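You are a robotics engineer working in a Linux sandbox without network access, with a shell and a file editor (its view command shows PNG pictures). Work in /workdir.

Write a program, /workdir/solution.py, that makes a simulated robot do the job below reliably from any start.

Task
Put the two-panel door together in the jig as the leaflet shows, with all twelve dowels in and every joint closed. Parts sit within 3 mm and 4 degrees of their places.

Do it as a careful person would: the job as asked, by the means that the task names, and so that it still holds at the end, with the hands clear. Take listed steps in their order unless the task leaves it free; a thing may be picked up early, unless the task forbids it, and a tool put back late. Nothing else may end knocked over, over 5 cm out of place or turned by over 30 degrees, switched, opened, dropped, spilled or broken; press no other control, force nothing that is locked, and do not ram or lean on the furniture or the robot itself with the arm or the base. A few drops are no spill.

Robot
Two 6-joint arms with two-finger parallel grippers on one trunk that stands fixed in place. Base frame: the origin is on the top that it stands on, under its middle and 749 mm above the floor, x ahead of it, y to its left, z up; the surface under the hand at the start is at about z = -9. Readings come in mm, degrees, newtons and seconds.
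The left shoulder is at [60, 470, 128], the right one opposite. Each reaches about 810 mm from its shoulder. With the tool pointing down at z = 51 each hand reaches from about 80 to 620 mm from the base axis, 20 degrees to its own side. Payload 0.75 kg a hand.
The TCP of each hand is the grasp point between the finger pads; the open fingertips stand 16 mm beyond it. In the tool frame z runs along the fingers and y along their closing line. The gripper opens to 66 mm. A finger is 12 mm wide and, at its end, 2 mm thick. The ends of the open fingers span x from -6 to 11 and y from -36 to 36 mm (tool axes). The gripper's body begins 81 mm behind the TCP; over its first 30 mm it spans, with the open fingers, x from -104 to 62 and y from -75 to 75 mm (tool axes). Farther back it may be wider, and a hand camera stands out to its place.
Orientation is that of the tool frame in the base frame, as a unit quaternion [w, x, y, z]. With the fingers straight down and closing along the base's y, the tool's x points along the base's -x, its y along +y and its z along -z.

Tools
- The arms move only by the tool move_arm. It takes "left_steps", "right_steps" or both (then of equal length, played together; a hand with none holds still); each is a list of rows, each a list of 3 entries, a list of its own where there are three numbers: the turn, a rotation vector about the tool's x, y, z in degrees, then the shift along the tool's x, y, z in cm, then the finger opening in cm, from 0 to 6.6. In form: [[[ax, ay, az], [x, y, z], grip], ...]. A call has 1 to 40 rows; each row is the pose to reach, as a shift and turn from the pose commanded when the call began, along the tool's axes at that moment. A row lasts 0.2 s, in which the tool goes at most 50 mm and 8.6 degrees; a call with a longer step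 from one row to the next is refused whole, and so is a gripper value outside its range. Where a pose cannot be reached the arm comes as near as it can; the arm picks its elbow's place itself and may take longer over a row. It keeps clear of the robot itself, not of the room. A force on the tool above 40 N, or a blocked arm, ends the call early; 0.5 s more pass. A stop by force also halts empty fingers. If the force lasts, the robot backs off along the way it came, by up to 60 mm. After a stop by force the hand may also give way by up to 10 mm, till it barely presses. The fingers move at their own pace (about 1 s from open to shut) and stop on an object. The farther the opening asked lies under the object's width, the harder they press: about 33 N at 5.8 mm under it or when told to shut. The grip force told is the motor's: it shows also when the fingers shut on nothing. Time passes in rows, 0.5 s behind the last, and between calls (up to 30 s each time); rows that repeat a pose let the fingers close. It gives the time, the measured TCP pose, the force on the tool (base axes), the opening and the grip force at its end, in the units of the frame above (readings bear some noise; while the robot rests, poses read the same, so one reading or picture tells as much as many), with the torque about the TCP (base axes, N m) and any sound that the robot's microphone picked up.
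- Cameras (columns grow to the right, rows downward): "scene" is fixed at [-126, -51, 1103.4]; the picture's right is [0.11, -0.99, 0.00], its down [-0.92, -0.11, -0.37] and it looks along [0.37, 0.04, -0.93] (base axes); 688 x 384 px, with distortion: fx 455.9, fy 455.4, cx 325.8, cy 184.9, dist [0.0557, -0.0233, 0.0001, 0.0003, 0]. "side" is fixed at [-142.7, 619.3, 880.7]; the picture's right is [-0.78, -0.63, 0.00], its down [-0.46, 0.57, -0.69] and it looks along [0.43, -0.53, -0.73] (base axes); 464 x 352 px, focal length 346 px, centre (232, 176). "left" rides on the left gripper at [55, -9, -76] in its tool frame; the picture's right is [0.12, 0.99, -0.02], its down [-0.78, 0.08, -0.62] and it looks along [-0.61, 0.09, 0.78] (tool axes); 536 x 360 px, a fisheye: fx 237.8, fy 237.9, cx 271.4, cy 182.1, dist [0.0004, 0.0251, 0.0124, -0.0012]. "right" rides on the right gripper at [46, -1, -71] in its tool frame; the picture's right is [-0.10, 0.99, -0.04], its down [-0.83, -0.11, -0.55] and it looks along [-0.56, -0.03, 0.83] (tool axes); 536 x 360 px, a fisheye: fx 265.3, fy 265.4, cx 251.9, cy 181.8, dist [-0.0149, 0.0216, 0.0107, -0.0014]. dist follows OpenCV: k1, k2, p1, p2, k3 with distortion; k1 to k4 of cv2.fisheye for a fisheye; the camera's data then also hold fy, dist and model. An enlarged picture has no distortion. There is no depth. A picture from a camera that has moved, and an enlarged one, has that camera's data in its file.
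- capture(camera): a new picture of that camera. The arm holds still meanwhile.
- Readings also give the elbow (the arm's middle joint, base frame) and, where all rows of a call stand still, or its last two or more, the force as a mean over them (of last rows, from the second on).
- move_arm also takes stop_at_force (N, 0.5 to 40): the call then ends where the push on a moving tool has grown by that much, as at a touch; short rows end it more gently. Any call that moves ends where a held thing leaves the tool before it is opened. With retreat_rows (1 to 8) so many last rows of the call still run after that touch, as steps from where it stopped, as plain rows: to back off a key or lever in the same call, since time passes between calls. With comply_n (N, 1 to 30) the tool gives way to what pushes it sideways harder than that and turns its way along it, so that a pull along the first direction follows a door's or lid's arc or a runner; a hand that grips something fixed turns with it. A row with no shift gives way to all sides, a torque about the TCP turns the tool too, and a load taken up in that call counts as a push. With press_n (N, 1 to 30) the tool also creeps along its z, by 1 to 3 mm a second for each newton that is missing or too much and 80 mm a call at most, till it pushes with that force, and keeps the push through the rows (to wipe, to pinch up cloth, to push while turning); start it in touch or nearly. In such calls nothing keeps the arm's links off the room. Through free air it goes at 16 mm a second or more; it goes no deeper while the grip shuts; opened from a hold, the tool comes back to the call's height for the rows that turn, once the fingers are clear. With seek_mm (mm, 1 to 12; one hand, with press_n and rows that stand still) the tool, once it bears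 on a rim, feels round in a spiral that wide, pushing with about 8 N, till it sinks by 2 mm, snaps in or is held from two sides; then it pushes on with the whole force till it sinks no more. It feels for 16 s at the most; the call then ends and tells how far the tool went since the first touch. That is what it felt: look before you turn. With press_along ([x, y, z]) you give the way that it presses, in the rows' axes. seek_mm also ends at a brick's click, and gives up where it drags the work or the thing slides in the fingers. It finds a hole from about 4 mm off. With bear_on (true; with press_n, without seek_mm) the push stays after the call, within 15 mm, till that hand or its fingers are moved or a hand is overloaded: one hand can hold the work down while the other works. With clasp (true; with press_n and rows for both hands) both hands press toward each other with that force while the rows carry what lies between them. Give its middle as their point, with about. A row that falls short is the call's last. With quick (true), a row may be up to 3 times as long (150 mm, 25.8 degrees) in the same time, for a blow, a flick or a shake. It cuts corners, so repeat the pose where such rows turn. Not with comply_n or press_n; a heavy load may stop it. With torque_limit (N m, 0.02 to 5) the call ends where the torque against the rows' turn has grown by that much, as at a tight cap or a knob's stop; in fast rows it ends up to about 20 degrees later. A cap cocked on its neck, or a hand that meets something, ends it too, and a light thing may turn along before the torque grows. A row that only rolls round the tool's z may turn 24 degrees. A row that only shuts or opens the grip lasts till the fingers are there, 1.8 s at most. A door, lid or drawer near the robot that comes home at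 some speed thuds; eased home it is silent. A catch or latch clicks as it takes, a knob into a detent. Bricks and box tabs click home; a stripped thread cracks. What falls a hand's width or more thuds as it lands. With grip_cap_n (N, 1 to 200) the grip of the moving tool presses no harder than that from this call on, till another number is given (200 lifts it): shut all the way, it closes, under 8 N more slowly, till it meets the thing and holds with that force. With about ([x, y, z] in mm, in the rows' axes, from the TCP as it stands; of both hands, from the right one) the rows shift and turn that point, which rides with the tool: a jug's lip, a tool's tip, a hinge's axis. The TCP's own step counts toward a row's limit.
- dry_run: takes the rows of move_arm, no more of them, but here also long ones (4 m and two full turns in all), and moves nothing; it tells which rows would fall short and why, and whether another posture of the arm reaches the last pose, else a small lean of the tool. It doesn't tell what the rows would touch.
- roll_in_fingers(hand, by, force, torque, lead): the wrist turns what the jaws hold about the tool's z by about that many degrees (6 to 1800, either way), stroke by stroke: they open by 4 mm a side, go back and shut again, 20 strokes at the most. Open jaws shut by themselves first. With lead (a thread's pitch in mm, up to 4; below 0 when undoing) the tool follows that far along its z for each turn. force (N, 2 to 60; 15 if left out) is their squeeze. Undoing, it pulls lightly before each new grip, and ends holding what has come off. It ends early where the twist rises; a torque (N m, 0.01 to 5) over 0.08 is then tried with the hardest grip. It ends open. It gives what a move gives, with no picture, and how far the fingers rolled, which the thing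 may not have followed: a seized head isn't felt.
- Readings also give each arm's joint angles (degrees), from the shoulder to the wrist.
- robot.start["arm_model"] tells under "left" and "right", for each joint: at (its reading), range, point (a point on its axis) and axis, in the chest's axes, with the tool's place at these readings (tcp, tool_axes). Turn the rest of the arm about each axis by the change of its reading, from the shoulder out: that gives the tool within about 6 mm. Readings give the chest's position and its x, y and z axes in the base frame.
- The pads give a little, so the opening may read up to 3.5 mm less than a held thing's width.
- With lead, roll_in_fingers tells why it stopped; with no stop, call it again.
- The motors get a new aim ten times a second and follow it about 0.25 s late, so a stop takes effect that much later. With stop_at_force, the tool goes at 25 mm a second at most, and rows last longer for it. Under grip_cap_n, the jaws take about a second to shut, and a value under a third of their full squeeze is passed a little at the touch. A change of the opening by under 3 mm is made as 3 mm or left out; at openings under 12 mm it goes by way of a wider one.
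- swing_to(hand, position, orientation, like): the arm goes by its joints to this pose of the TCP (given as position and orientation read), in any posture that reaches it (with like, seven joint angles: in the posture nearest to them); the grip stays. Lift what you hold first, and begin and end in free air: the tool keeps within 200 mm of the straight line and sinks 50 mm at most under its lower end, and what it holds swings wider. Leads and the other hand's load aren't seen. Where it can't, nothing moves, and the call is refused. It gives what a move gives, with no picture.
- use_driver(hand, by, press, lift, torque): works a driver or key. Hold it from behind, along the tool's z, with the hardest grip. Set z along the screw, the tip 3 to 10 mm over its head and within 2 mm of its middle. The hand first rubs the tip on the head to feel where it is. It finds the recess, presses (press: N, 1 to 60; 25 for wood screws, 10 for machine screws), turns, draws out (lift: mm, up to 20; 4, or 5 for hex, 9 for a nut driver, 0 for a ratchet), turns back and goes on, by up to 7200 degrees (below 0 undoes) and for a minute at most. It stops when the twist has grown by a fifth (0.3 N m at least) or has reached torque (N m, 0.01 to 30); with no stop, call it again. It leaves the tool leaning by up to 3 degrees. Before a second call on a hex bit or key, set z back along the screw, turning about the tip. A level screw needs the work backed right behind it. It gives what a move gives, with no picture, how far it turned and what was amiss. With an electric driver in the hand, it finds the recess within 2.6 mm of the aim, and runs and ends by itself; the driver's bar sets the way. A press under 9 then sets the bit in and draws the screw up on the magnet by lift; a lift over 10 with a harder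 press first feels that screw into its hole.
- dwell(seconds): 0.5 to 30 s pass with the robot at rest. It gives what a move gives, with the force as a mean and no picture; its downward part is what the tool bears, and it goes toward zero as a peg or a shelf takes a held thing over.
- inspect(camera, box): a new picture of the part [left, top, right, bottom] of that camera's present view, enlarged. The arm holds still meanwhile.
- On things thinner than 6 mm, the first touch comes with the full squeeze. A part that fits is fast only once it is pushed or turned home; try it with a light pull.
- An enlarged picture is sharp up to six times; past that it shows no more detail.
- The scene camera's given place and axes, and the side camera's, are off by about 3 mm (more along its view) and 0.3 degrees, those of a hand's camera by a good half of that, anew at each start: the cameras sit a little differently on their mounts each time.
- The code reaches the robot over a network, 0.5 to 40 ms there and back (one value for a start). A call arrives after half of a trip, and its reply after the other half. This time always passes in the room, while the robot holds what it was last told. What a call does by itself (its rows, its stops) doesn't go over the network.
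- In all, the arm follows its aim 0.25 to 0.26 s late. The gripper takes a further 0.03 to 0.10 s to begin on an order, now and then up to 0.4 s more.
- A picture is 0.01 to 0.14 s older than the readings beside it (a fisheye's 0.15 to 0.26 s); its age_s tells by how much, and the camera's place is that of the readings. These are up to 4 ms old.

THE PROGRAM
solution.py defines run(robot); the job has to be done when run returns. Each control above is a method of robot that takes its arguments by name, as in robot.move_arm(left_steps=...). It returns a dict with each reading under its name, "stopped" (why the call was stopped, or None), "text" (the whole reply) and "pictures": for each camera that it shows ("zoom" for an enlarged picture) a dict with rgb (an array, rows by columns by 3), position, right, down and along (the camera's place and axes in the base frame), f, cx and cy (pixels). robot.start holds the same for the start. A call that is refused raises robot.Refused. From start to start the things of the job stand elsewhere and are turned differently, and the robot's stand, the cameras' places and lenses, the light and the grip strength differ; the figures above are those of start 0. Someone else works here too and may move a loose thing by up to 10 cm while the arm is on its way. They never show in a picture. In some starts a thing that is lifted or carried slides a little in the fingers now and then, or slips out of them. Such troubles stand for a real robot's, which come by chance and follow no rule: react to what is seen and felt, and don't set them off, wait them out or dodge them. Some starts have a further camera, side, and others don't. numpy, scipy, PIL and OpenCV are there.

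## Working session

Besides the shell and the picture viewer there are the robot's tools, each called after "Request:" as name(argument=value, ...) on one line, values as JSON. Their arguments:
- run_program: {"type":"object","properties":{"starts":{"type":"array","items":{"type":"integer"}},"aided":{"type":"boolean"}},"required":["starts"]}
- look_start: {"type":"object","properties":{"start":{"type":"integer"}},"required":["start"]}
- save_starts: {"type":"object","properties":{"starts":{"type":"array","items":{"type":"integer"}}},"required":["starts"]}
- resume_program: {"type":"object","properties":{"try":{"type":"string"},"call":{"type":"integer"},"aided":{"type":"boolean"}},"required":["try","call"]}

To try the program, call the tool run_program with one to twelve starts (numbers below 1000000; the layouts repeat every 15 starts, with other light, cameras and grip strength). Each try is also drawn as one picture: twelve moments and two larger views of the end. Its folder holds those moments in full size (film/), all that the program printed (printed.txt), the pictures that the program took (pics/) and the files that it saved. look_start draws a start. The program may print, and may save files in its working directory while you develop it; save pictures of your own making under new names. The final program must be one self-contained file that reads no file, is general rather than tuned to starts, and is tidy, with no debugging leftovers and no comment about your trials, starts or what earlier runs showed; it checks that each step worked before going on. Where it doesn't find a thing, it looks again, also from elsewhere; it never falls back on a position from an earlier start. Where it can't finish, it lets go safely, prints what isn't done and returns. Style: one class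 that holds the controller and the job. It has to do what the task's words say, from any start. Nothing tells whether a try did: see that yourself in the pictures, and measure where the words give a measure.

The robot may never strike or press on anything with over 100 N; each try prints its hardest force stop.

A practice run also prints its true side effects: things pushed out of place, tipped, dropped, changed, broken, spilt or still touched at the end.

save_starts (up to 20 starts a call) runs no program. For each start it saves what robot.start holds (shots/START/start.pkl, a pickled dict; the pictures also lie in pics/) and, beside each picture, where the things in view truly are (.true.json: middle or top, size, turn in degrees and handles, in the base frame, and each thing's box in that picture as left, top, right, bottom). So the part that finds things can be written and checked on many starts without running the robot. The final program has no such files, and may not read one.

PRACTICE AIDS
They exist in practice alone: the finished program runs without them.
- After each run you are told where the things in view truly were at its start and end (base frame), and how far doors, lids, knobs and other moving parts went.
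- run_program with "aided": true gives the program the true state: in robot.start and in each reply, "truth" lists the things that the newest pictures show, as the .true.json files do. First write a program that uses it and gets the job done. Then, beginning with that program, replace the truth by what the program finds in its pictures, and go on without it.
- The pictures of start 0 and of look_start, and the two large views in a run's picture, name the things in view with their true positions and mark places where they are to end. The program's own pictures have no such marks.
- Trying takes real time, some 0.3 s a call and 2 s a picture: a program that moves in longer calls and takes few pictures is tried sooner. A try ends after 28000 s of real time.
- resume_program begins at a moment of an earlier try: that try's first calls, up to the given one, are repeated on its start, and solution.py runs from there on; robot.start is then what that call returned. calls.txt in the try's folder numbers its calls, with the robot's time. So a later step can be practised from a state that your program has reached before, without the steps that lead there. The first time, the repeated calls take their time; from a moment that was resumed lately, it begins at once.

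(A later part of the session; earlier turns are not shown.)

View /tmp/m0.png

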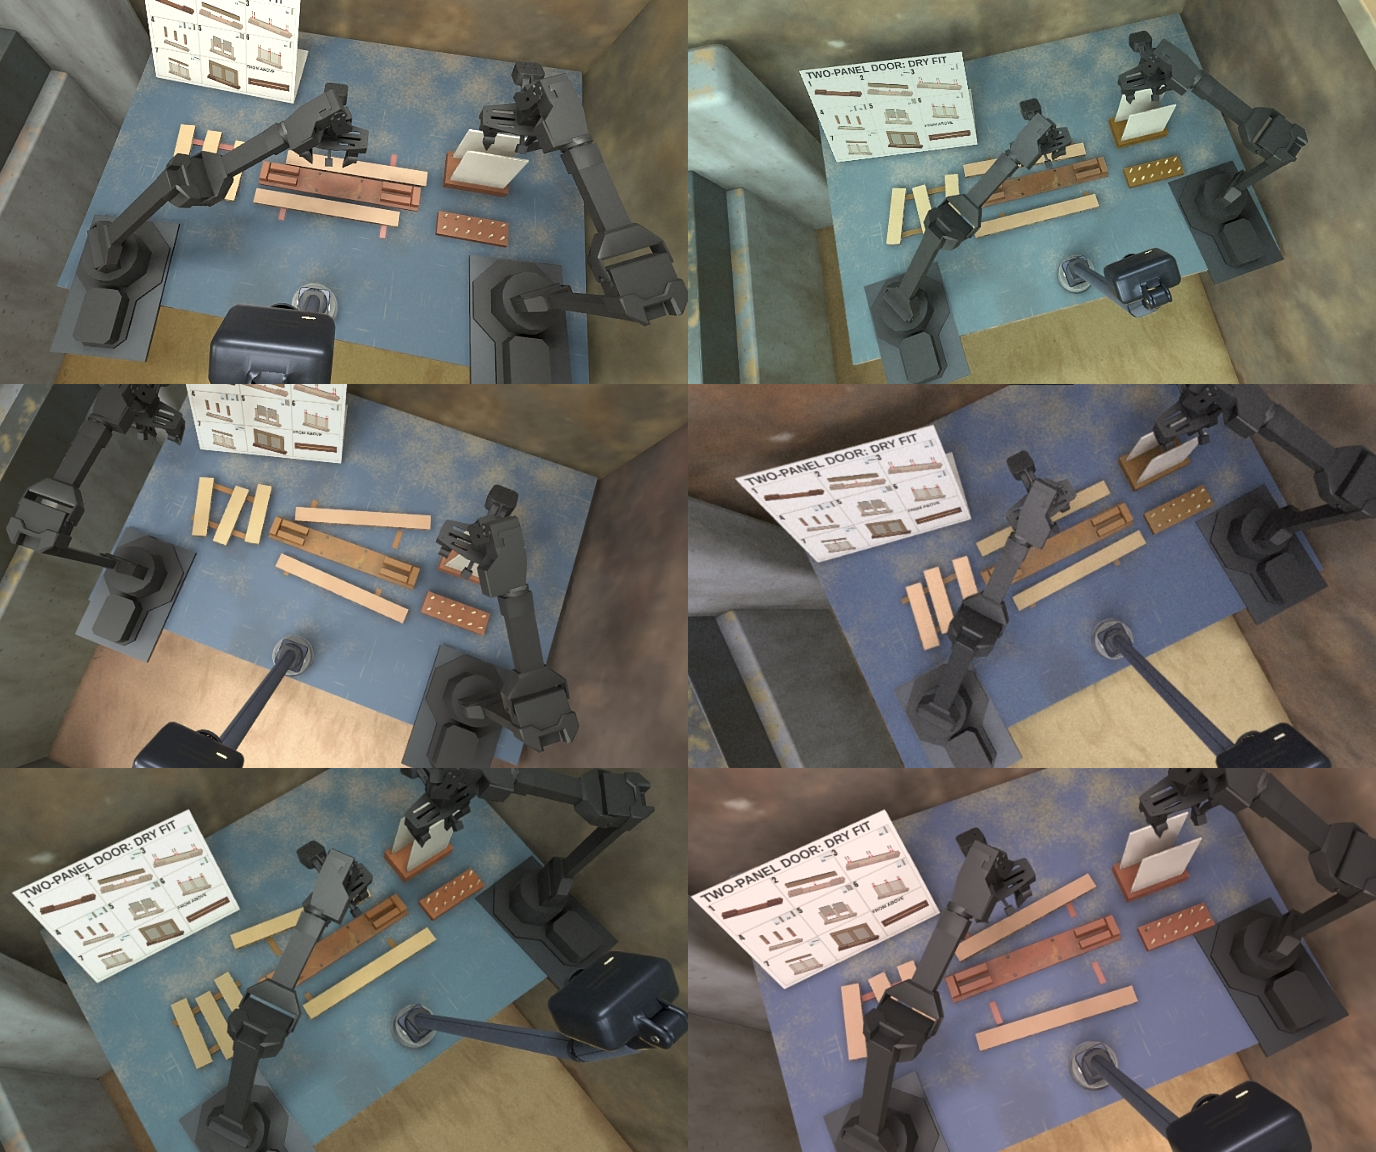

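View /tmp/m1.png

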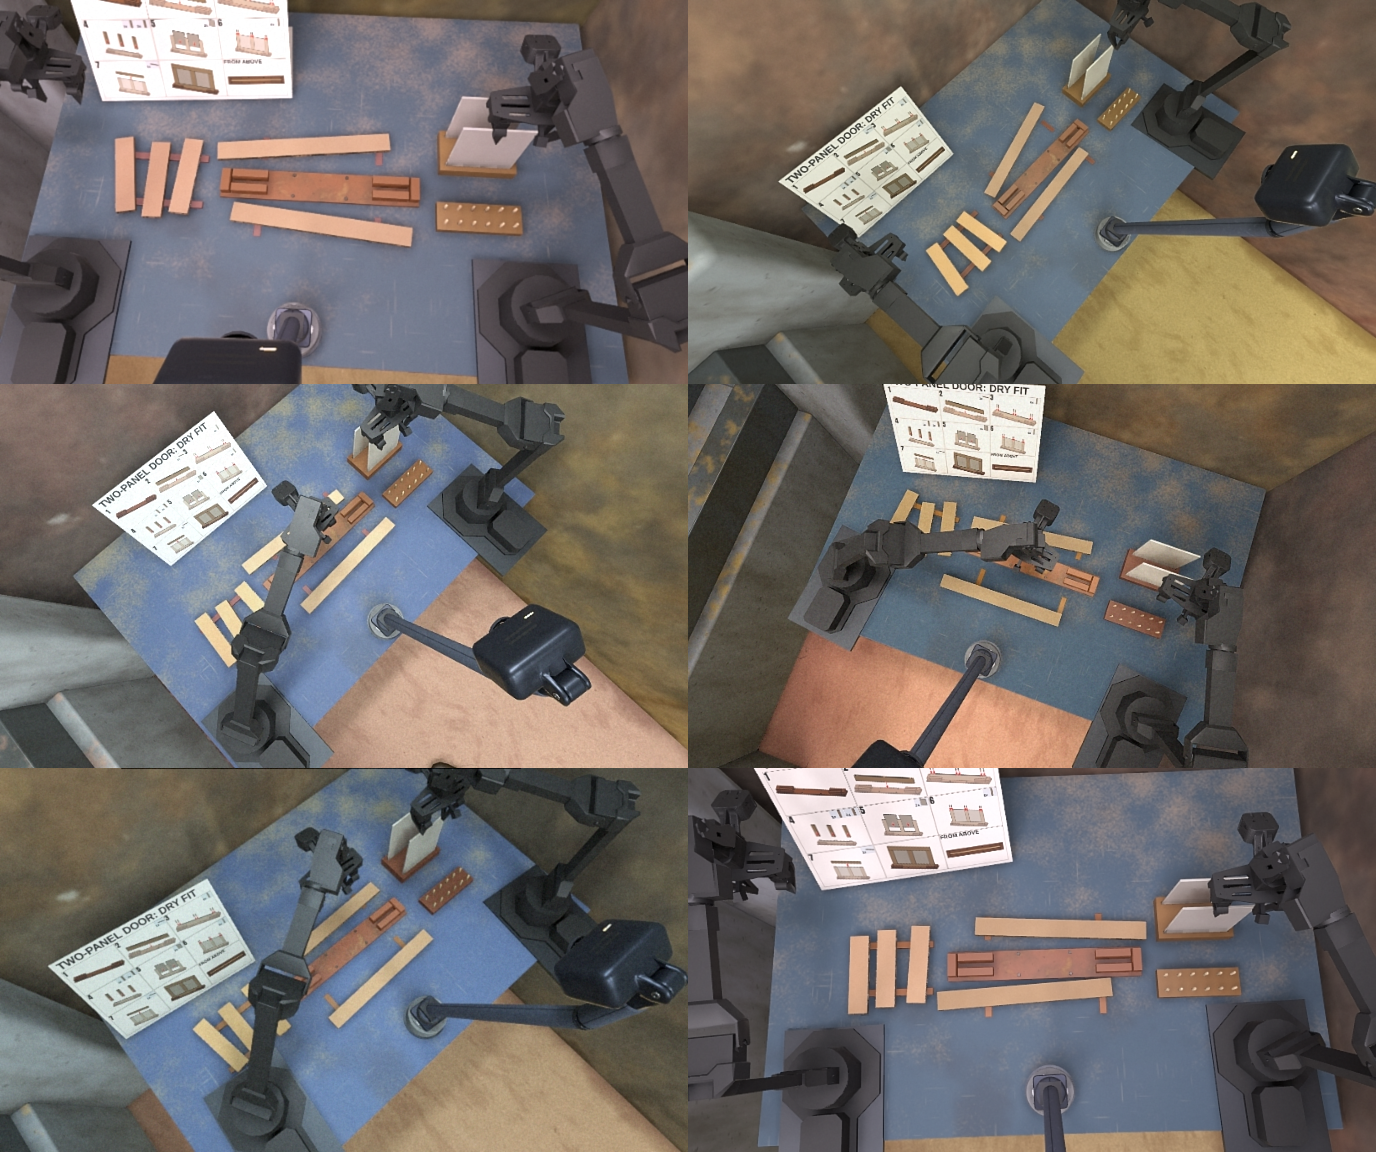

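View /tmp/m2.png

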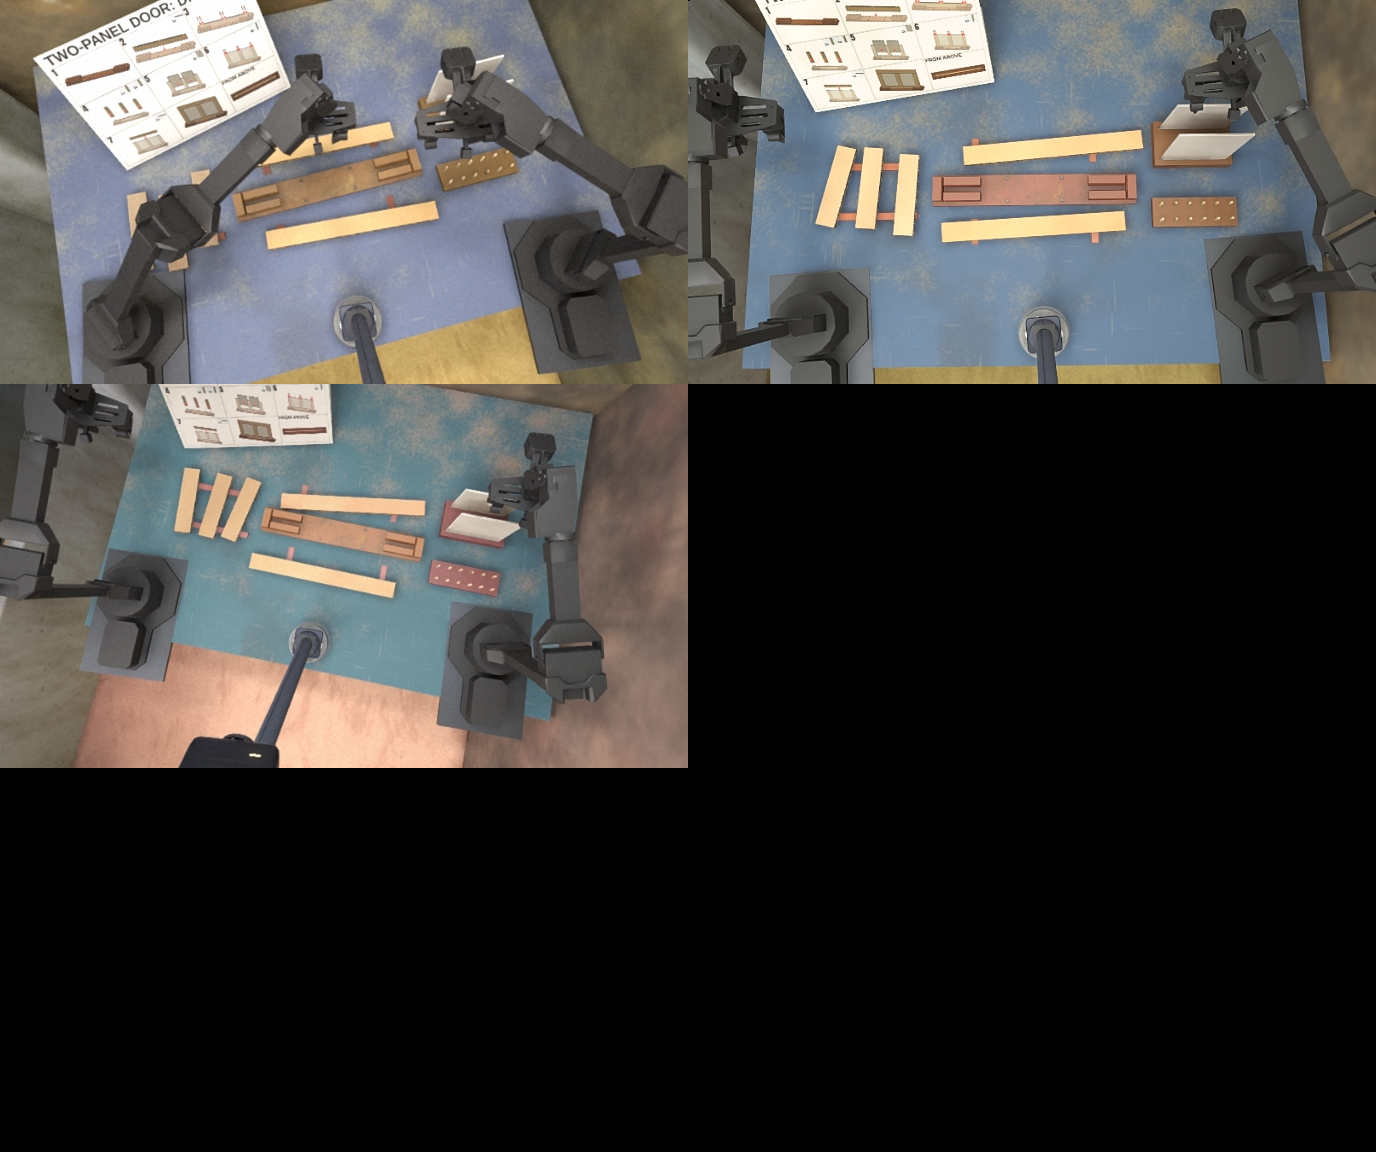

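```bash
cd /workdir; cat > solution.py <<'E'
import numpy as np
def run(robot):
    s=robot.start
    print([ (k, type(v)) for k,v in s.items()])
    print(s.get('truth'))
    for cam,box in [('scene',[0,30,260,210]),('scene',[30,80,130,150]),('scene',[90,60,190,130]),('scene',[140,50,240,120]),('scene',[45,120,145,190]),('scene',[100,100,200,170]),('scene',[150,85,250,155]),('scene',[70,150,170,220]),('scene',[130,130,230,200]),('scene',[350,110,450,180]),('scene',[400,80,500,150])]:
        r=robot.inspect(camera=cam,box=box)
        print(r['text'], {k:(v if k!='rgb' else v.shape) for k,v in r['pictures']['zoom'].items()})
E
```

```text
(no output)
```

Request:
run_program(starts=[4], aided=true)

```text
start 4: the program ran to its end; ended at 0 s after 11 calls; force stops 0; side effects: none; picture: runs/002_start4/film.png
truly, at the start (base frame, mm): door stile middle [407.0, 44.0, 6.0], turned -105.0 degrees; door stile middle [174.0, -4.0, 7.0], turned -94.0 degrees; single-grooved rail middle [295.0, 379.0, 12.0], turned 83.0 degrees; twin-grooved rail middle [308.0, 313.0, 12.0], turned 84.0 degrees; single-grooved rail middle [318.0, 442.0, 12.0], turned -101.0 degrees; door panel middle [331.0, -323.0, 94.0], turned -93.0 degrees; door panel middle [393.0, -326.0, 94.0], turned -93.0 degrees; fluted dowel middle [200.0, -243.0, 20.0], turned -93.0 degrees; fluted dowel middle [198.0, -272.0, 20.0], turned -93.0 degrees; fluted dowel middle [197.0, -301.0, 20.0], turned -93.0 degrees; fluted dowel middle [195.0, -330.0, 20.0], turned -93.0 degrees; fluted dowel middle [194.0, -358.0, 20.0], turned -93.0 degrees; fluted dowel middle [192.0, -387.0, 20.0], turned -93.0 degrees; fluted dowel middle [233.0, -245.0, 20.0], turned -93.0 degrees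; fluted dowel middle [231.0, -274.0, 20.0], turned -93.0 degrees; fluted dowel middle [230.0, -303.0, 20.0], turned -93.0 degrees
truly, at the end (base frame, mm): door stile middle [407.0, 44.0, 6.0], turned -105.0 degrees; door stile middle [174.0, -4.0, 7.0], turned -94.0 degrees; single-grooved rail middle [295.0, 379.0, 12.0], turned 83.0 degrees; twin-grooved rail middle [308.0, 313.0, 12.0], turned 84.0 degrees; single-grooved rail middle [318.0, 442.0, 12.0], turned -101.0 degrees; door panel middle [331.0, -323.0, 94.0], turned -93.0 degrees; door panel middle [393.0, -326.0, 94.0], turned -93.0 degrees; fluted dowel middle [200.0, -243.0, 20.0], turned -93.0 degrees; fluted dowel middle [198.0, -272.0, 20.0], turned -93.0 degrees; fluted dowel middle [197.0, -301.0, 20.0], turned -93.0 degrees; fluted dowel middle [195.0, -330.0, 20.0], turned -93.0 degrees; fluted dowel middle [194.0, -358.0, 20.0], turned -93.0 degrees; fluted dowel middle [192.0, -387.0, 20.0], turned -93.0 degrees; fluted dowel middle [233.0, -245.0, 20.0], turned -93.0 degrees; fluted dowel middle [231.0, -274.0, 20.0], turned -93.0 degrees; fluted dowel middle [230.0, -303.0, 20.0], turned -93.0 degrees
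.7, 'cx': 1394.3, 'cy': 781.9, 'age_s': 0.098, 'rgb': (382, 688, 3)}
5.47 times; it has an f, cx and cy of its own {'position': array([ -32. ,  284.4, 1126.3]), 'right': array([-0.6071, -0.7946,  0.    ]), 'down': array([-0.7613,  0.5817, -0.2865]), 'along': array([ 0.2277, -0.174 , -0.9581]), 'f': 2492.7, 'cx': 1122.3, 'cy': 837.5, 'age_s': 0.085, 'rgb': (382, 688, 3)}
5.46 times; it has an f, cx and cy of its own {'position': array([ -32. ,  284.4, 1126.3]), 'right': array([-0.6071, -0.7946,  0.    ]), 'down': array([-0.7613,  0.5817, -0.2865]), 'along': array([ 0.2277, -0.174 , -0.9581]), 'f': 2486.7, 'cx': 1638.9, 'cy': 454.2, 'age_s': 0.105, 'rgb': (382, 688, 3)}
5.47 times; it has an f, cx and cy of its own {'position': array([ -32. ,  284.4, 1126.3]), 'right': array([-0.6071, -0.7946,  0.    ]), 'down': array([-0.7613,  0.5817, -0.2865]), 'along': array([ 0.2277, -0.174 , -0.9581]), 'f': 2489.7, 'cx': 1339.9, 'cy': 564.0, 'age_s': 0.092, 'rgb': (382, 688, 3)}
5.47 times; it has an f, cx and cy of its own {'position': array([ -32. ,  284.4, 1126.3]), 'right': array([-0.6071, -0.7946,  0.    ]), 'down': array([-0.7613,  0.5817, -0.2865]), 'along': array([ 0.2277, -0.174 , -0.9581]), 'f': 2492.7, 'cx': 1067.8, 'cy': 646.6, 'age_s': 0.102, 'rgb': (382, 688, 3)}
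5.46 times; it has an f, cx and cy of its own {'position': array([ -32. ,  284.4, 1126.3]), 'right': array([-0.6071, -0.7946,  0.    ]), 'down': array([-0.7613,  0.5817, -0.2865]), 'along': array([ 0.2277, -0.174 , -0.9581]), 'f': 2486.7, 'cx': 1502.8, 'cy': 291.1, 'age_s': 0.112, 'rgb': (382, 688, 3)}
5.47 times; it has an f, cx and cy of its own {'position': array([ -32. ,  284.4, 1126.3]), 'right': array([-0.6071, -0.7946,  0.    ]), 'down': array([-0.7613,  0.5817, -0.2865]), 'along': array([ 0.2277, -0.174 , -0.9581]), 'f': 2489.7, 'cx': 1176.6, 'cy': 400.6, 'age_s': 0.099, 'rgb': (382, 688, 3)}
5.47 times; it has an f, cx and cy of its own {'position': array([ -32. ,  284.4, 1126.3]), 'right': array([-0.6071, -0.7946,  0.    ]), 'down': array([-0.7613,  0.5817, -0.2865]), 'along': array([ 0.2277, -0.174 , -0.9581]), 'f': 2492.7, 'cx': -26.1, 'cy': 510.5, 'age_s': 0.109, 'rgb': (382, 688, 3)}
5.47 times; it has an f, cx and cy of its own {'position': array([ -32. ,  284.4, 1126.3]), 'right': array([-0.6071, -0.7946,  0.    ]), 'down': array([-0.7613,  0.5817, -0.2865]), 'along': array([ 0.2277, -0.174 , -0.9581]), 'f': 2492.7, 'cx': -299.4, 'cy': 674.0, 'age_s': 0.096, 'rgb': (382, 688, 3)}
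```

```bash
cd /workdir; ls -R runs | head -40; head -c 3000 runs/002_start4/printed.txt; cat > mont.py <<'E'
import sys
from PIL import Image, ImageDraw
out=sys.argv[1]; n=int(sys.argv[2]); fs=sys.argv[3:]
ims=[Image.open(f).convert('RGB') for f in fs]
W=max(i.size[0] for i in ims);H=max(i.size[1] for i in ims)
M=Image.new('RGB',(W*n,H*((len(ims)+n-1)//n)))
for j,i in enumerate(ims):
    ImageDraw.Draw(i).text((2,2),fs[j].split('/')[-1],fill=(255,255,0))
    M.paste(i,((j%n)*W,(j//n)*H))
M.save(out)
E
python3 mont.py /tmp/a.png 2 runs/002_start4/pics/00[2-9]*zoom.png
```

```text
runs:
002_start4

runs/002_start4:
calls.txt
film
film.png
pics
printed.txt
solution.py

runs/002_start4/film:
00_0s.png
01_0s.png
02_0s.png
03_0s.png
04_0s.png
05_0s.png
06_0s.png
07_0s.png
08_0s.png
09_0s.png
10_0s.png
11_0s.png

runs/002_start4/pics:
000_left.json
000_left.png
000_right.json
000_right.png
000_scene.json
000_scene.png
000_side.json
000_side.png
001_zoom.json
001_zoom.png
002_zoom.json
002_zoom.png
003_zoom.json
003_zoom.png
[('stopped', <class 'NoneType'>), ('text', <class 'str'>), ('t', <class 'float'>), ('left_position', <class 'list'>), ('left_orientation', <class 'list'>), ('left_ft_force', <class 'list'>), ('left_torque', <class 'list'>), ('left_finger_gap', <class 'float'>), ('left_gripper_force', <class 'float'>), ('left_joint angles', <class 'list'>), ('left_elbow', <class 'list'>), ('right_position', <class 'list'>), ('right_orientation', <class 'list'>), ('right_ft_force', <class 'list'>), ('right_torque', <class 'list'>), ('right_finger_gap', <class 'float'>), ('right_gripper_force', <class 'float'>), ('right_joint angles', <class 'list'>), ('right_elbow', <class 'list'>), ('chest position', <class 'list'>), ('chest axes', <class 'list'>), ('truth', <class 'list'>),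 ('pictures', <class 'dict'>), ('arm_model', <class 'dict'>)]
[{'name': 'door stile', 'centre': [407.0, 44.0, 6.0], 'size': [386.0, 12.0, 40.0], 'yaw': -105.0, 'tilt': 90, 'foot_top_z': [-2.0, 13.0]}, {'name': 'door stile', 'centre': [174.0, -4.0, 7.0], 'size': [386.0, 12.0, 40.0], 'yaw': -94.0, 'tilt': 90, 'foot_top_z': [1.0, 13.0]}, {'name': 'single-grooved rail', 'centre': [295.0, 379.0, 12.0], 'size': [40.0, 12.0, 174.0], 'yaw': 83.0, 'tilt': 90, 'foot_top_z': [6.0, 18.0]}, {'name': 'twin-grooved rail', 'centre': [308.0, 313.0, 12.0], 'size': [40.0, 12.0, 174.0], 'yaw': 84.0, 'tilt': 90, 'foot_top_z': [6.0, 18.0]}, {'name': 'single-grooved rail', 'centre': [318.0, 442.0, 12.0], 'size': [40.0, 12.0, 174.0], 'yaw': -101.0, 'tilt': 90, 'foot_top_z': [6.0, 18.0]}, {'name': 'door panel', 'centre': [331.0, -323.0, 94.0], 'size': [140.0, 5.0, 181.0], 'yaw': -93.0, 'tilt': 2, 'foot_top_z': [4.0, 185.0]}, {'name': 'door panel', 'centre': [393.0, -326.0, 94.0], 'size': [140.0, 5.0, 181.0], 'yaw': -93.0, 'tilt': 2, 'foot_top_z': [4.0, 185.0]}, {'name': 'fluted dowel', 'centre': [200.0, -243.0, 20.0], 'size': [6.0, 6.0, 34.0], 'yaw': -93.0, 'tilt': 0, 'foot_top_z': [3.0, 37.0]}, {'name': 'fluted dowel', 'centre': [198.0, -272.0, 20.0], 'size': [6.0, 6.0, 34.0], 'yaw': -93.0, 'tilt': 0, 'foot_top_z': [3.0, 37.0]}, {'name': 'fluted dowel', 'centre': [197.0, -301.0, 20.0], 'size': [6.0, 6.0, 34.0], 'yaw': -93.0, 'tilt': 0, 'foot_top_z': [3.0, 37.0]}, {'name': 'fluted dowel', 'centre': [195.0, -330.0, 20.0], 'size': [6.0, 6.0, 34.0], 'yaw': -93.0, 'tilt': 0, 'foot_top_z': [3.0, 37.0]}, {'name': 'fluted dowel', 'centre': [194.0, -358.0, 20.0], 'size': [6.0, 6.0, 34.0], 'yaw': -93.0, 'tilt': 0, 'foot_top_z': [3.0, 37.0]}, {'name': 'fluted dowel', 'centre': [192.0, -387.0, 20.0], 'size':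 [6.0, 6.0, 34.0], 'yaw': -93.0, 'tilt': 0, 'foot_top_z': [3.0, 37.0]}, {'name': 'fluted dowel', 'centre': [233.0, -245.0, 20.0], 'size': [6.0, 6.0, 34.0], 'yaw': -93.0, 'tilt': 0, 'foot_top_z': [3.0, 37.0]}, {'name': 'fluted dowel', 'centre': [231.0, -274.0, 20.0], 'size': [6.0, 6.0, 34.0], 'yaw': -93.0, 'tilt': 0, 'foot_top_z': [3.0, 37.0]}, {'name': 'fluted dowel', 'centre': [230.0, -303.0, 20.0], 'size': [6.0, 6.0, 34.0], 
```

View /tmp/a.png

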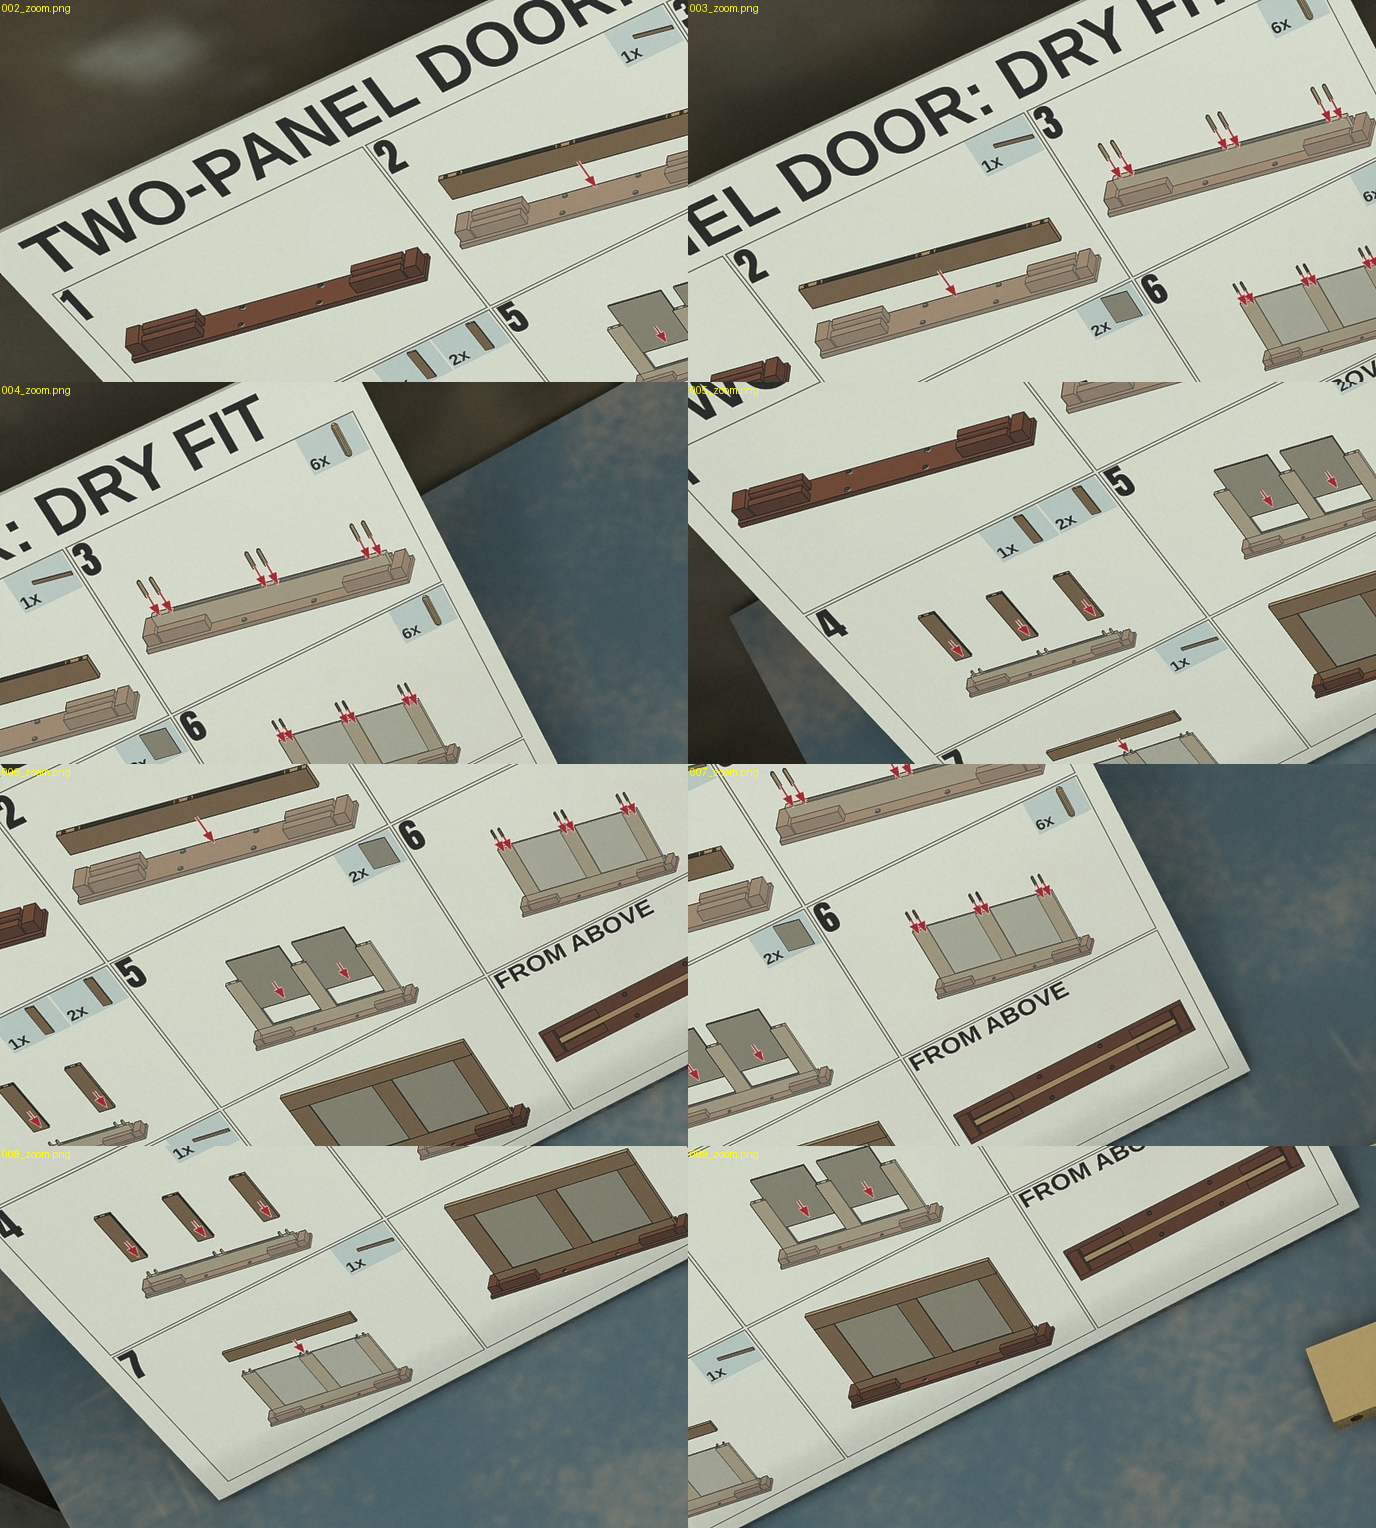

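```bash
cd /workdir; python3 mont.py /tmp/a.png 2 runs/002_start4/pics/01[0-9]*zoom.png; cat runs/002_start4/calls.txt; pip list 2>/dev/null; which gcc g++ cc
```

```text
1 0.0 s inspect
2 0.1 s inspect
3 0.1 s inspect
4 0.1 s inspect
5 0.1 s inspect
6 0.1 s inspect
7 0.1 s inspect
8 0.1 s inspect
9 0.2 s inspect
10 0.2 s inspect
11 0.2 s inspectwhich: no gcc in (/usr/local/sbin:/usr/local/bin:/usr/sbin:/usr/bin:/sbin:/bin)
which: no g++ in (/usr/local/sbin:/usr/local/bin:/usr/sbin:/usr/bin:/sbin:/bin)
which: no cc in (/usr/local/sbin:/usr/local/bin:/usr/sbin:/usr/bin:/sbin:/bin)
```

View /tmp/a.png

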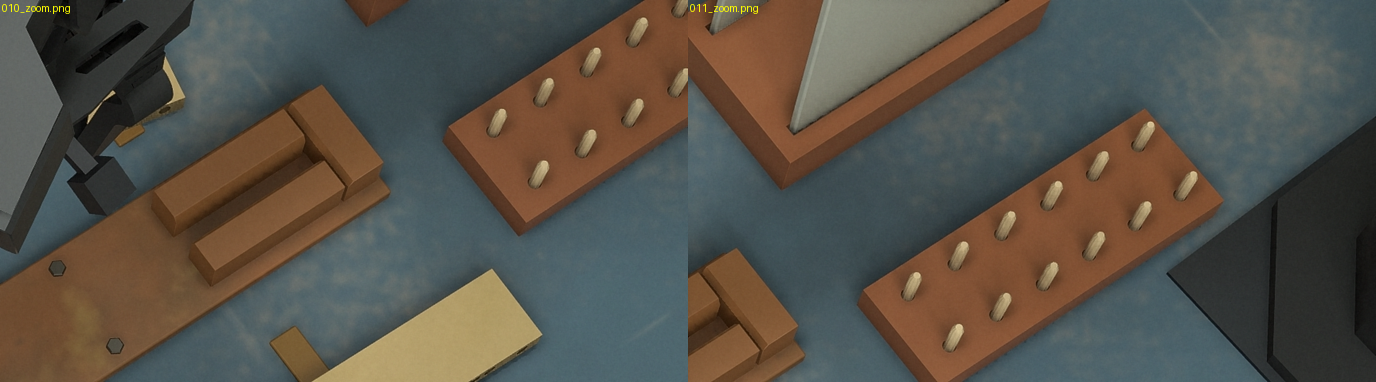

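View /workdir/runs/002_start4/film.png

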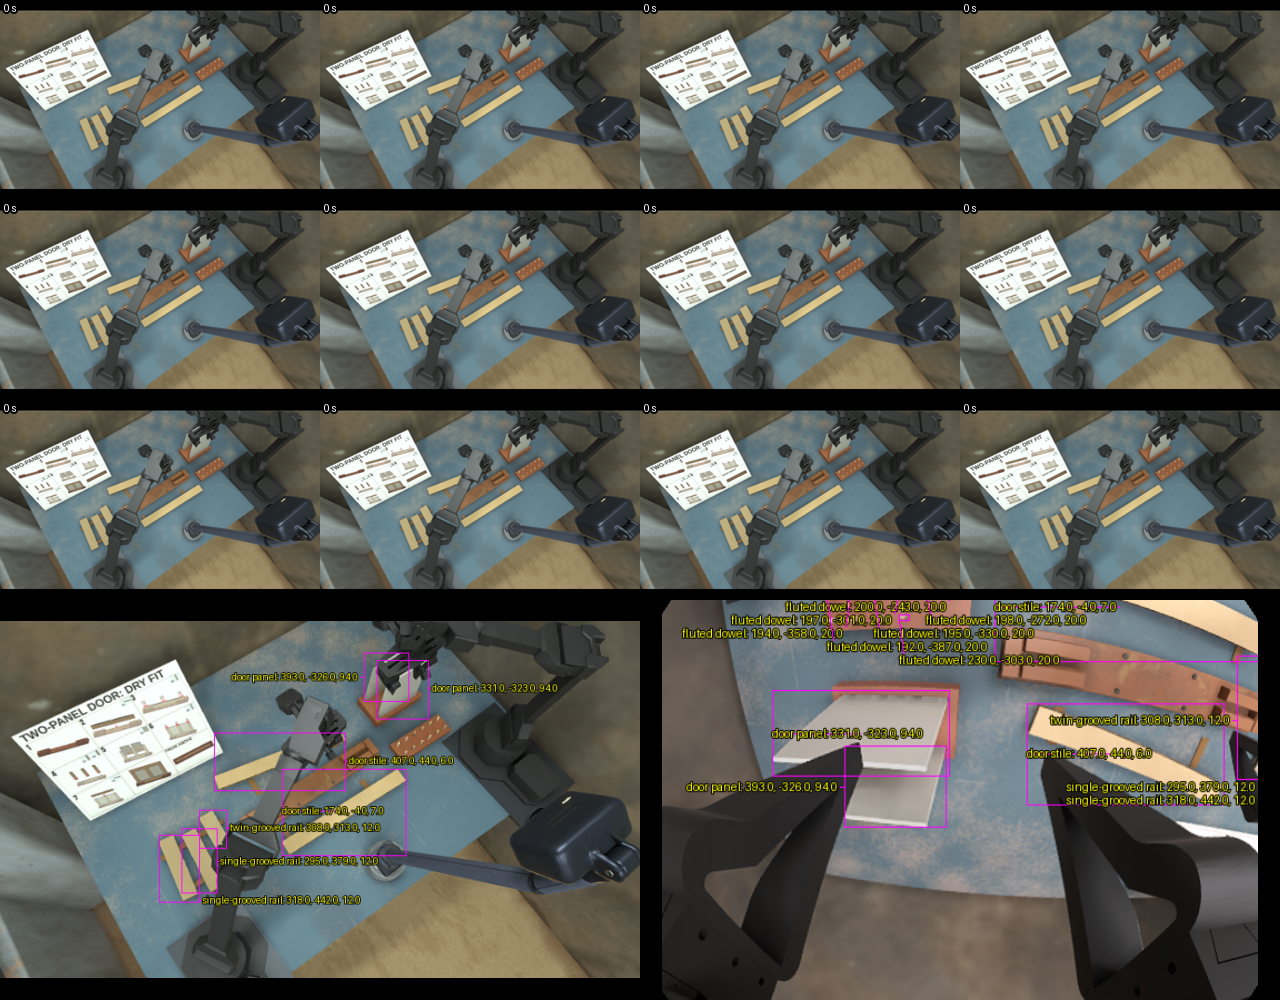

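```bash
mkdir -p /workdir/dev; cd /workdir; python3 -c "
import numpy,scipy,cv2,PIL;print(numpy.__version__,scipy.__version__,cv2.__version__,PIL.__version__)
try:
    import matplotlib; print('mpl')
except Exception as e: print(e)
"
cat > dev/kin.py <<'E'
import numpy as np, time, pickle, os
from scipy.spatial.transform import Rotation as Rot
def rv(v): return Rot.from_rotvec(v).as_matrix()
def Rx(a): c,s=np.cos(a),np.sin(a); return np.array([[1,0,0],[0,c,-s],[0,s,c]])
def Ry(a): c,s=np.cos(a),np.sin(a); return np.array([[c,0,s],[0,1,0],[-s,0,c]])
def Rz(a): c,s=np.cos(a),np.sin(a); return np.array([[c,-s,0],[s,c,0],[0,0,1]])
def pose(R=None,p=(0,0,0)):
    T=np.eye(4)
    if R is not None: T[:3,:3]=R
    T[:3,3]=p
    return T
def inv(T): return pose(T[:3,:3].T,-T[:3,:3].T@T[:3,3])
def read_pose(r,h):
    w,x,y,z=r[h+'_orientation']
    return pose(Rot.from_quat([x,y,z,w]).as_matrix(),r[h+'_position'])
def quat(R):
    x,y,z,w=Rot.from_matrix(R).as_quat(); return [w,x,y,z]
DOWN=np.diag([-1.,1,-1])
E
cat dev/kin.py > solution.py; cat >> solution.py <<'E'
def run(robot):
    def show(tag,r,h='right'):
        print(tag,'t',r['t'],r[h+'_position'],r[h+'_orientation'],r[h+'_joint angles'],r[h+'_ft_force'],r[h+'_torque'],r[h+'_finger_gap'],r['stopped'],list(r.get('pictures',{})),round(time.time()-t0,2))
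    t0=time.time()
    print(os.getcwd(),os.listdir('.'),os.cpu_count())
    show('start',robot.start)
    r=robot.swing_to(hand='left',position=[200,600,300],orientation=quat(DOWN)); print(r['text'])
    r=robot.move_arm(right_steps=[[[0,0,0],[0,0,-3],6.6],[[0,0,0],[0,0,-6],6.6]]); print(r['text']); show('up',r)
    r=robot.swing_to(hand='right',position=[300,-100,300],orientation=quat(DOWN)); show('swing',r)
    r=robot.swing_to(hand='right',position=[300,-100,150],orientation=quat(DOWN)); show('swing',r)
    for s in (0.5,1,2,5,10,30):
        r=robot.dwell(seconds=s); show('dwell %g'%s,r)
    print(r['text'])
    r=robot.dry_run(right_steps=[[[0,0,0],[0,0,-3],6.6],[[0,0,0],[0,0,-60],6.6]]); print(r)
    for ax in range(3):
        for d in [1]*10+[-1]*20+[1]*10:
            v=[0,0,0]; v[ax]=d*0.1
            r=robot.move_arm(right_steps=[[[0,0,0],v,6.6]]); show('ax%d %+d'%(ax,d),r)
    r=robot.capture(camera='right'); print(r['text'], list(r))
    print(time.time()-t0)
    r=robot.move_arm(right_steps=[[[0,0,0],[0,0,0],0.6]]); show('grip',r)
    r=robot.capture(camera='right')
    print(time.time()-t0)
    r=robot.inspect(camera='right',box=[170,100,370,240]);  print(r['text'],{k:(v if k!='rgb' else v.shape) for k,v in r['pictures']['zoom'].items()})
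    r=robot.inspect(camera='right',box=[0,0,150,100]);  print(r['text'],{k:(v if k!='rgb' else v.shape) for k,v in r['pictures']['zoom'].items()})
    r=robot.inspect(camera='right',box=[0,0,536,360]);  print(r['text'],{k:(v if k!='rgb' else v.shape) for k,v in r['pictures']['zoom'].items()})
    r=robot.inspect(camera='right',box=[230,100,290,240]);  print(r['text'],{k:(v if k!='rgb' else v.shape) for k,v in r['pictures']['zoom'].items()})
    print(time.time()-t0)
E
```

```text
2.3.5 1.16.1 4.12.0 12.3.0
No module named 'matplotlib'
```

Request:
run_program(starts=[4])

```text
start 4: the program ran to its end; ended at 146 s after 138 calls; force stops 0; side effects: none; picture: runs/003_start4/film.png
truly, at the start (base frame, mm): door stile middle [407.0, 44.0, 6.0], turned -105.0 degrees; door stile middle [174.0, -4.0, 7.0], turned -94.0 degrees; single-grooved rail middle [295.0, 379.0, 12.0], turned 83.0 degrees; twin-grooved rail middle [308.0, 313.0, 12.0], turned 84.0 degrees; single-grooved rail middle [318.0, 442.0, 12.0], turned -101.0 degrees; door panel middle [331.0, -323.0, 94.0], turned -93.0 degrees; door panel middle [393.0, -326.0, 94.0], turned -93.0 degrees; fluted dowel middle [200.0, -243.0, 20.0], turned -93.0 degrees; fluted dowel middle [198.0, -272.0, 20.0], turned -93.0 degrees; fluted dowel middle [197.0, -301.0, 20.0], turned -93.0 degrees; fluted dowel middle [195.0, -330.0, 20.0], turned -93.0 degrees; fluted dowel middle [194.0, -358.0, 20.0], turned -93.0 degrees; fluted dowel middle [192.0, -387.0, 20.0], turned -93.0 degrees; fluted dowel middle [233.0, -245.0, 20.0], turned -93.0 degrees; fluted dowel middle [231.0, -274.0, 20.0], turned -93.0 degrees; fluted dowel middle [230.0, -303.0, 20.0], turned -93.0 degrees
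truly, at the end (base frame, mm): door stile middle [407.0, 44.0, 6.0], turned -105.0 degrees; door stile middle [174.0, -4.0, 7.0], turned -94.0 degrees; single-grooved rail middle [295.0, 379.0, 12.0], turned 83.0 degrees; twin-grooved rail middle [308.0, 313.0, 12.0], turned 84.0 degrees; single-grooved rail middle [318.0, 442.0, 12.0], turned -101.0 degrees; door panel middle [331.0, -323.0, 94.0], turned -93.0 degrees; door panel middle [393.0, -326.0, 94.0], turned -93.0 degrees; fluted dowel middle [200.0, -243.0, 20.0], turned -93.0 degrees; fluted dowel middle [198.0, -272.0, 20.0], turned -93.0 degrees; fluted dowel middle [197.0, -301.0, 20.0], turned -93.0 degrees; fluted dowel middle [195.0, -330.0, 20.0], turned -93.0 degrees; fluted dowel middle [194.0, -358.0, 20.0], turned -93.0 degrees; fluted dowel middle [192.0, -387.0, 20.0], turned -93.0 degrees; fluted dowel middle [233.0, -245.0, 20.0], turned -93.0 degrees; fluted dowel middle [231.0, -274.0, 20.0], turned -93.0 degrees; fluted dowel middle [230.0, -303.0, 20.0], turned -93.0 degrees
, -0.1, 82.1, 56.9] [0.3, 1.8, 0.5] [-0.07, 0.05, 0.03] 66.0 None [] 66.92
ax2 +1 t 140.5 [300.8, -101.9, 147.1] [-0.005, 0.001, 1.0, -0.01] [56.8, 17.8, 0.0, 81.5, -0.1, 82.0, 56.9] [1.1, 1.8, 1.4] [-0.06, 0.0, 0.01] 66.0 None [] 67.25
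ax2 +1 t 141.2 [301.1, -101.4, 146.8] [-0.004, 0.001, 1.0, -0.009] [56.8, 17.8, 0.0, 81.6, -0.1, 81.8, 56.9] [2.5, 2.8, 1.6] [-0.06, 0.03, 0.0] 66.0 None [] 67.58
ax2 +1 t 141.9 [301.2, -101.6, 145.3] [-0.004, 0.001, 1.0, -0.009] [56.8, 17.8, 0.0, 81.8, -0.1, 81.5, 56.9] [2.1, 2.8, 1.7] [-0.05, 0.05, 0.06] 66.0 None [] 67.9
ax2 +1 t 142.6 [300.9, -101.4, 144.6] [-0.005, 0.001, 1.0, -0.009] [56.8, 17.8, 0.0, 82.0, -0.1, 81.4, 56.9] [2.6, 3.5, 1.7] [-0.06, 0.04, 0.02] 66.0 None [] 68.24
ax2 +1 t 143.3 [301.3, -100.9, 144.3] [-0.004, 0.001, 1.0, -0.008] [56.8, 17.8, 0.0, 82.0, -0.1, 81.1, 56.9] [1.5, 2.8, 2.7] [-0.07, 0.02, 0.02] 66.0 None [] 68.65
ax2 +1 t 144.1 [301.3, -100.9, 144.3] [-0.004, 0.001, 1.0, -0.008] [56.8, 17.8, 0.0, 82.0, -0.1, 81.1, 56.9] [2.2, 2.5, 1.9] [-0.04, 0.07, 0.04] 66.0 None [] 69.18
taken ['stopped', 'text', 'taken', 'pictures']
69.75223851203918
grip t 145.6 [300.8, -101.9, 142.5] [-0.004, 0.002, 1.0, -0.009] [56.8, 17.8, 0.0, 82.4, -0.1, 80.9, 57.0] [1.6, 2.2, 2.0] [-0.03, 0.04, 0.05] 6.8 None [] 70.41
70.9579803943634
2.47 times; it has an f, cx and cy of its own {'position': array([246.9, -98.2, 217.7]), 'right': array([-0.0302,  0.998 , -0.0563]), 'down': array([0.7925, 0.0582, 0.6071]), 'along': array([ 0.6092, -0.0264, -0.7926]), 'f': 659.1, 'cx': 255.1, 'cy': 300.4, 'age_s': 0.195, 'rgb': (536, 536, 3)}
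1.11 times; it has an f, cx and cy of its own {'position': array([246.9, -98.2, 217.7]), 'right': array([-0.0302,  0.998 , -0.0563]), 'down': array([0.7925, 0.0582, 0.6071]), 'along': array([ 0.6092, -0.0264, -0.7926]), 'f': 296.6, 'cx': 635.8, 'cy': 635.8, 'age_s': 0.182, 'rgb': (536, 536, 3)}
0.47 times; it has an f, cx and cy of its own {'position': array([246.9, -98.2, 217.7]), 'right': array([-0.0302,  0.998 , -0.0563]), 'down': array([0.7925, 0.0582, 0.6071]), 'along': array([ 0.6092, -0.0264, -0.7926]), 'f': 125.0, 'cx': 267.8, 'cy': 267.8, 'age_s': 0.192, 'rgb': (536, 536, 3)}
3.71 times; it has an f, cx and cy of its own {'position': array([246.9, -98.2, 217.7]), 'right': array([-0.0302,  0.998 , -0.0563]), 'down': array([0.7925, 0.0582, 0.6071]), 'along': array([ 0.6092, -0.0264, -0.7926]), 'f': 991.4, 'cx': 289.9, 'cy': 314.3, 'age_s': 0.178, 'rgb': (536, 536, 3)}
73.15319728851318
```

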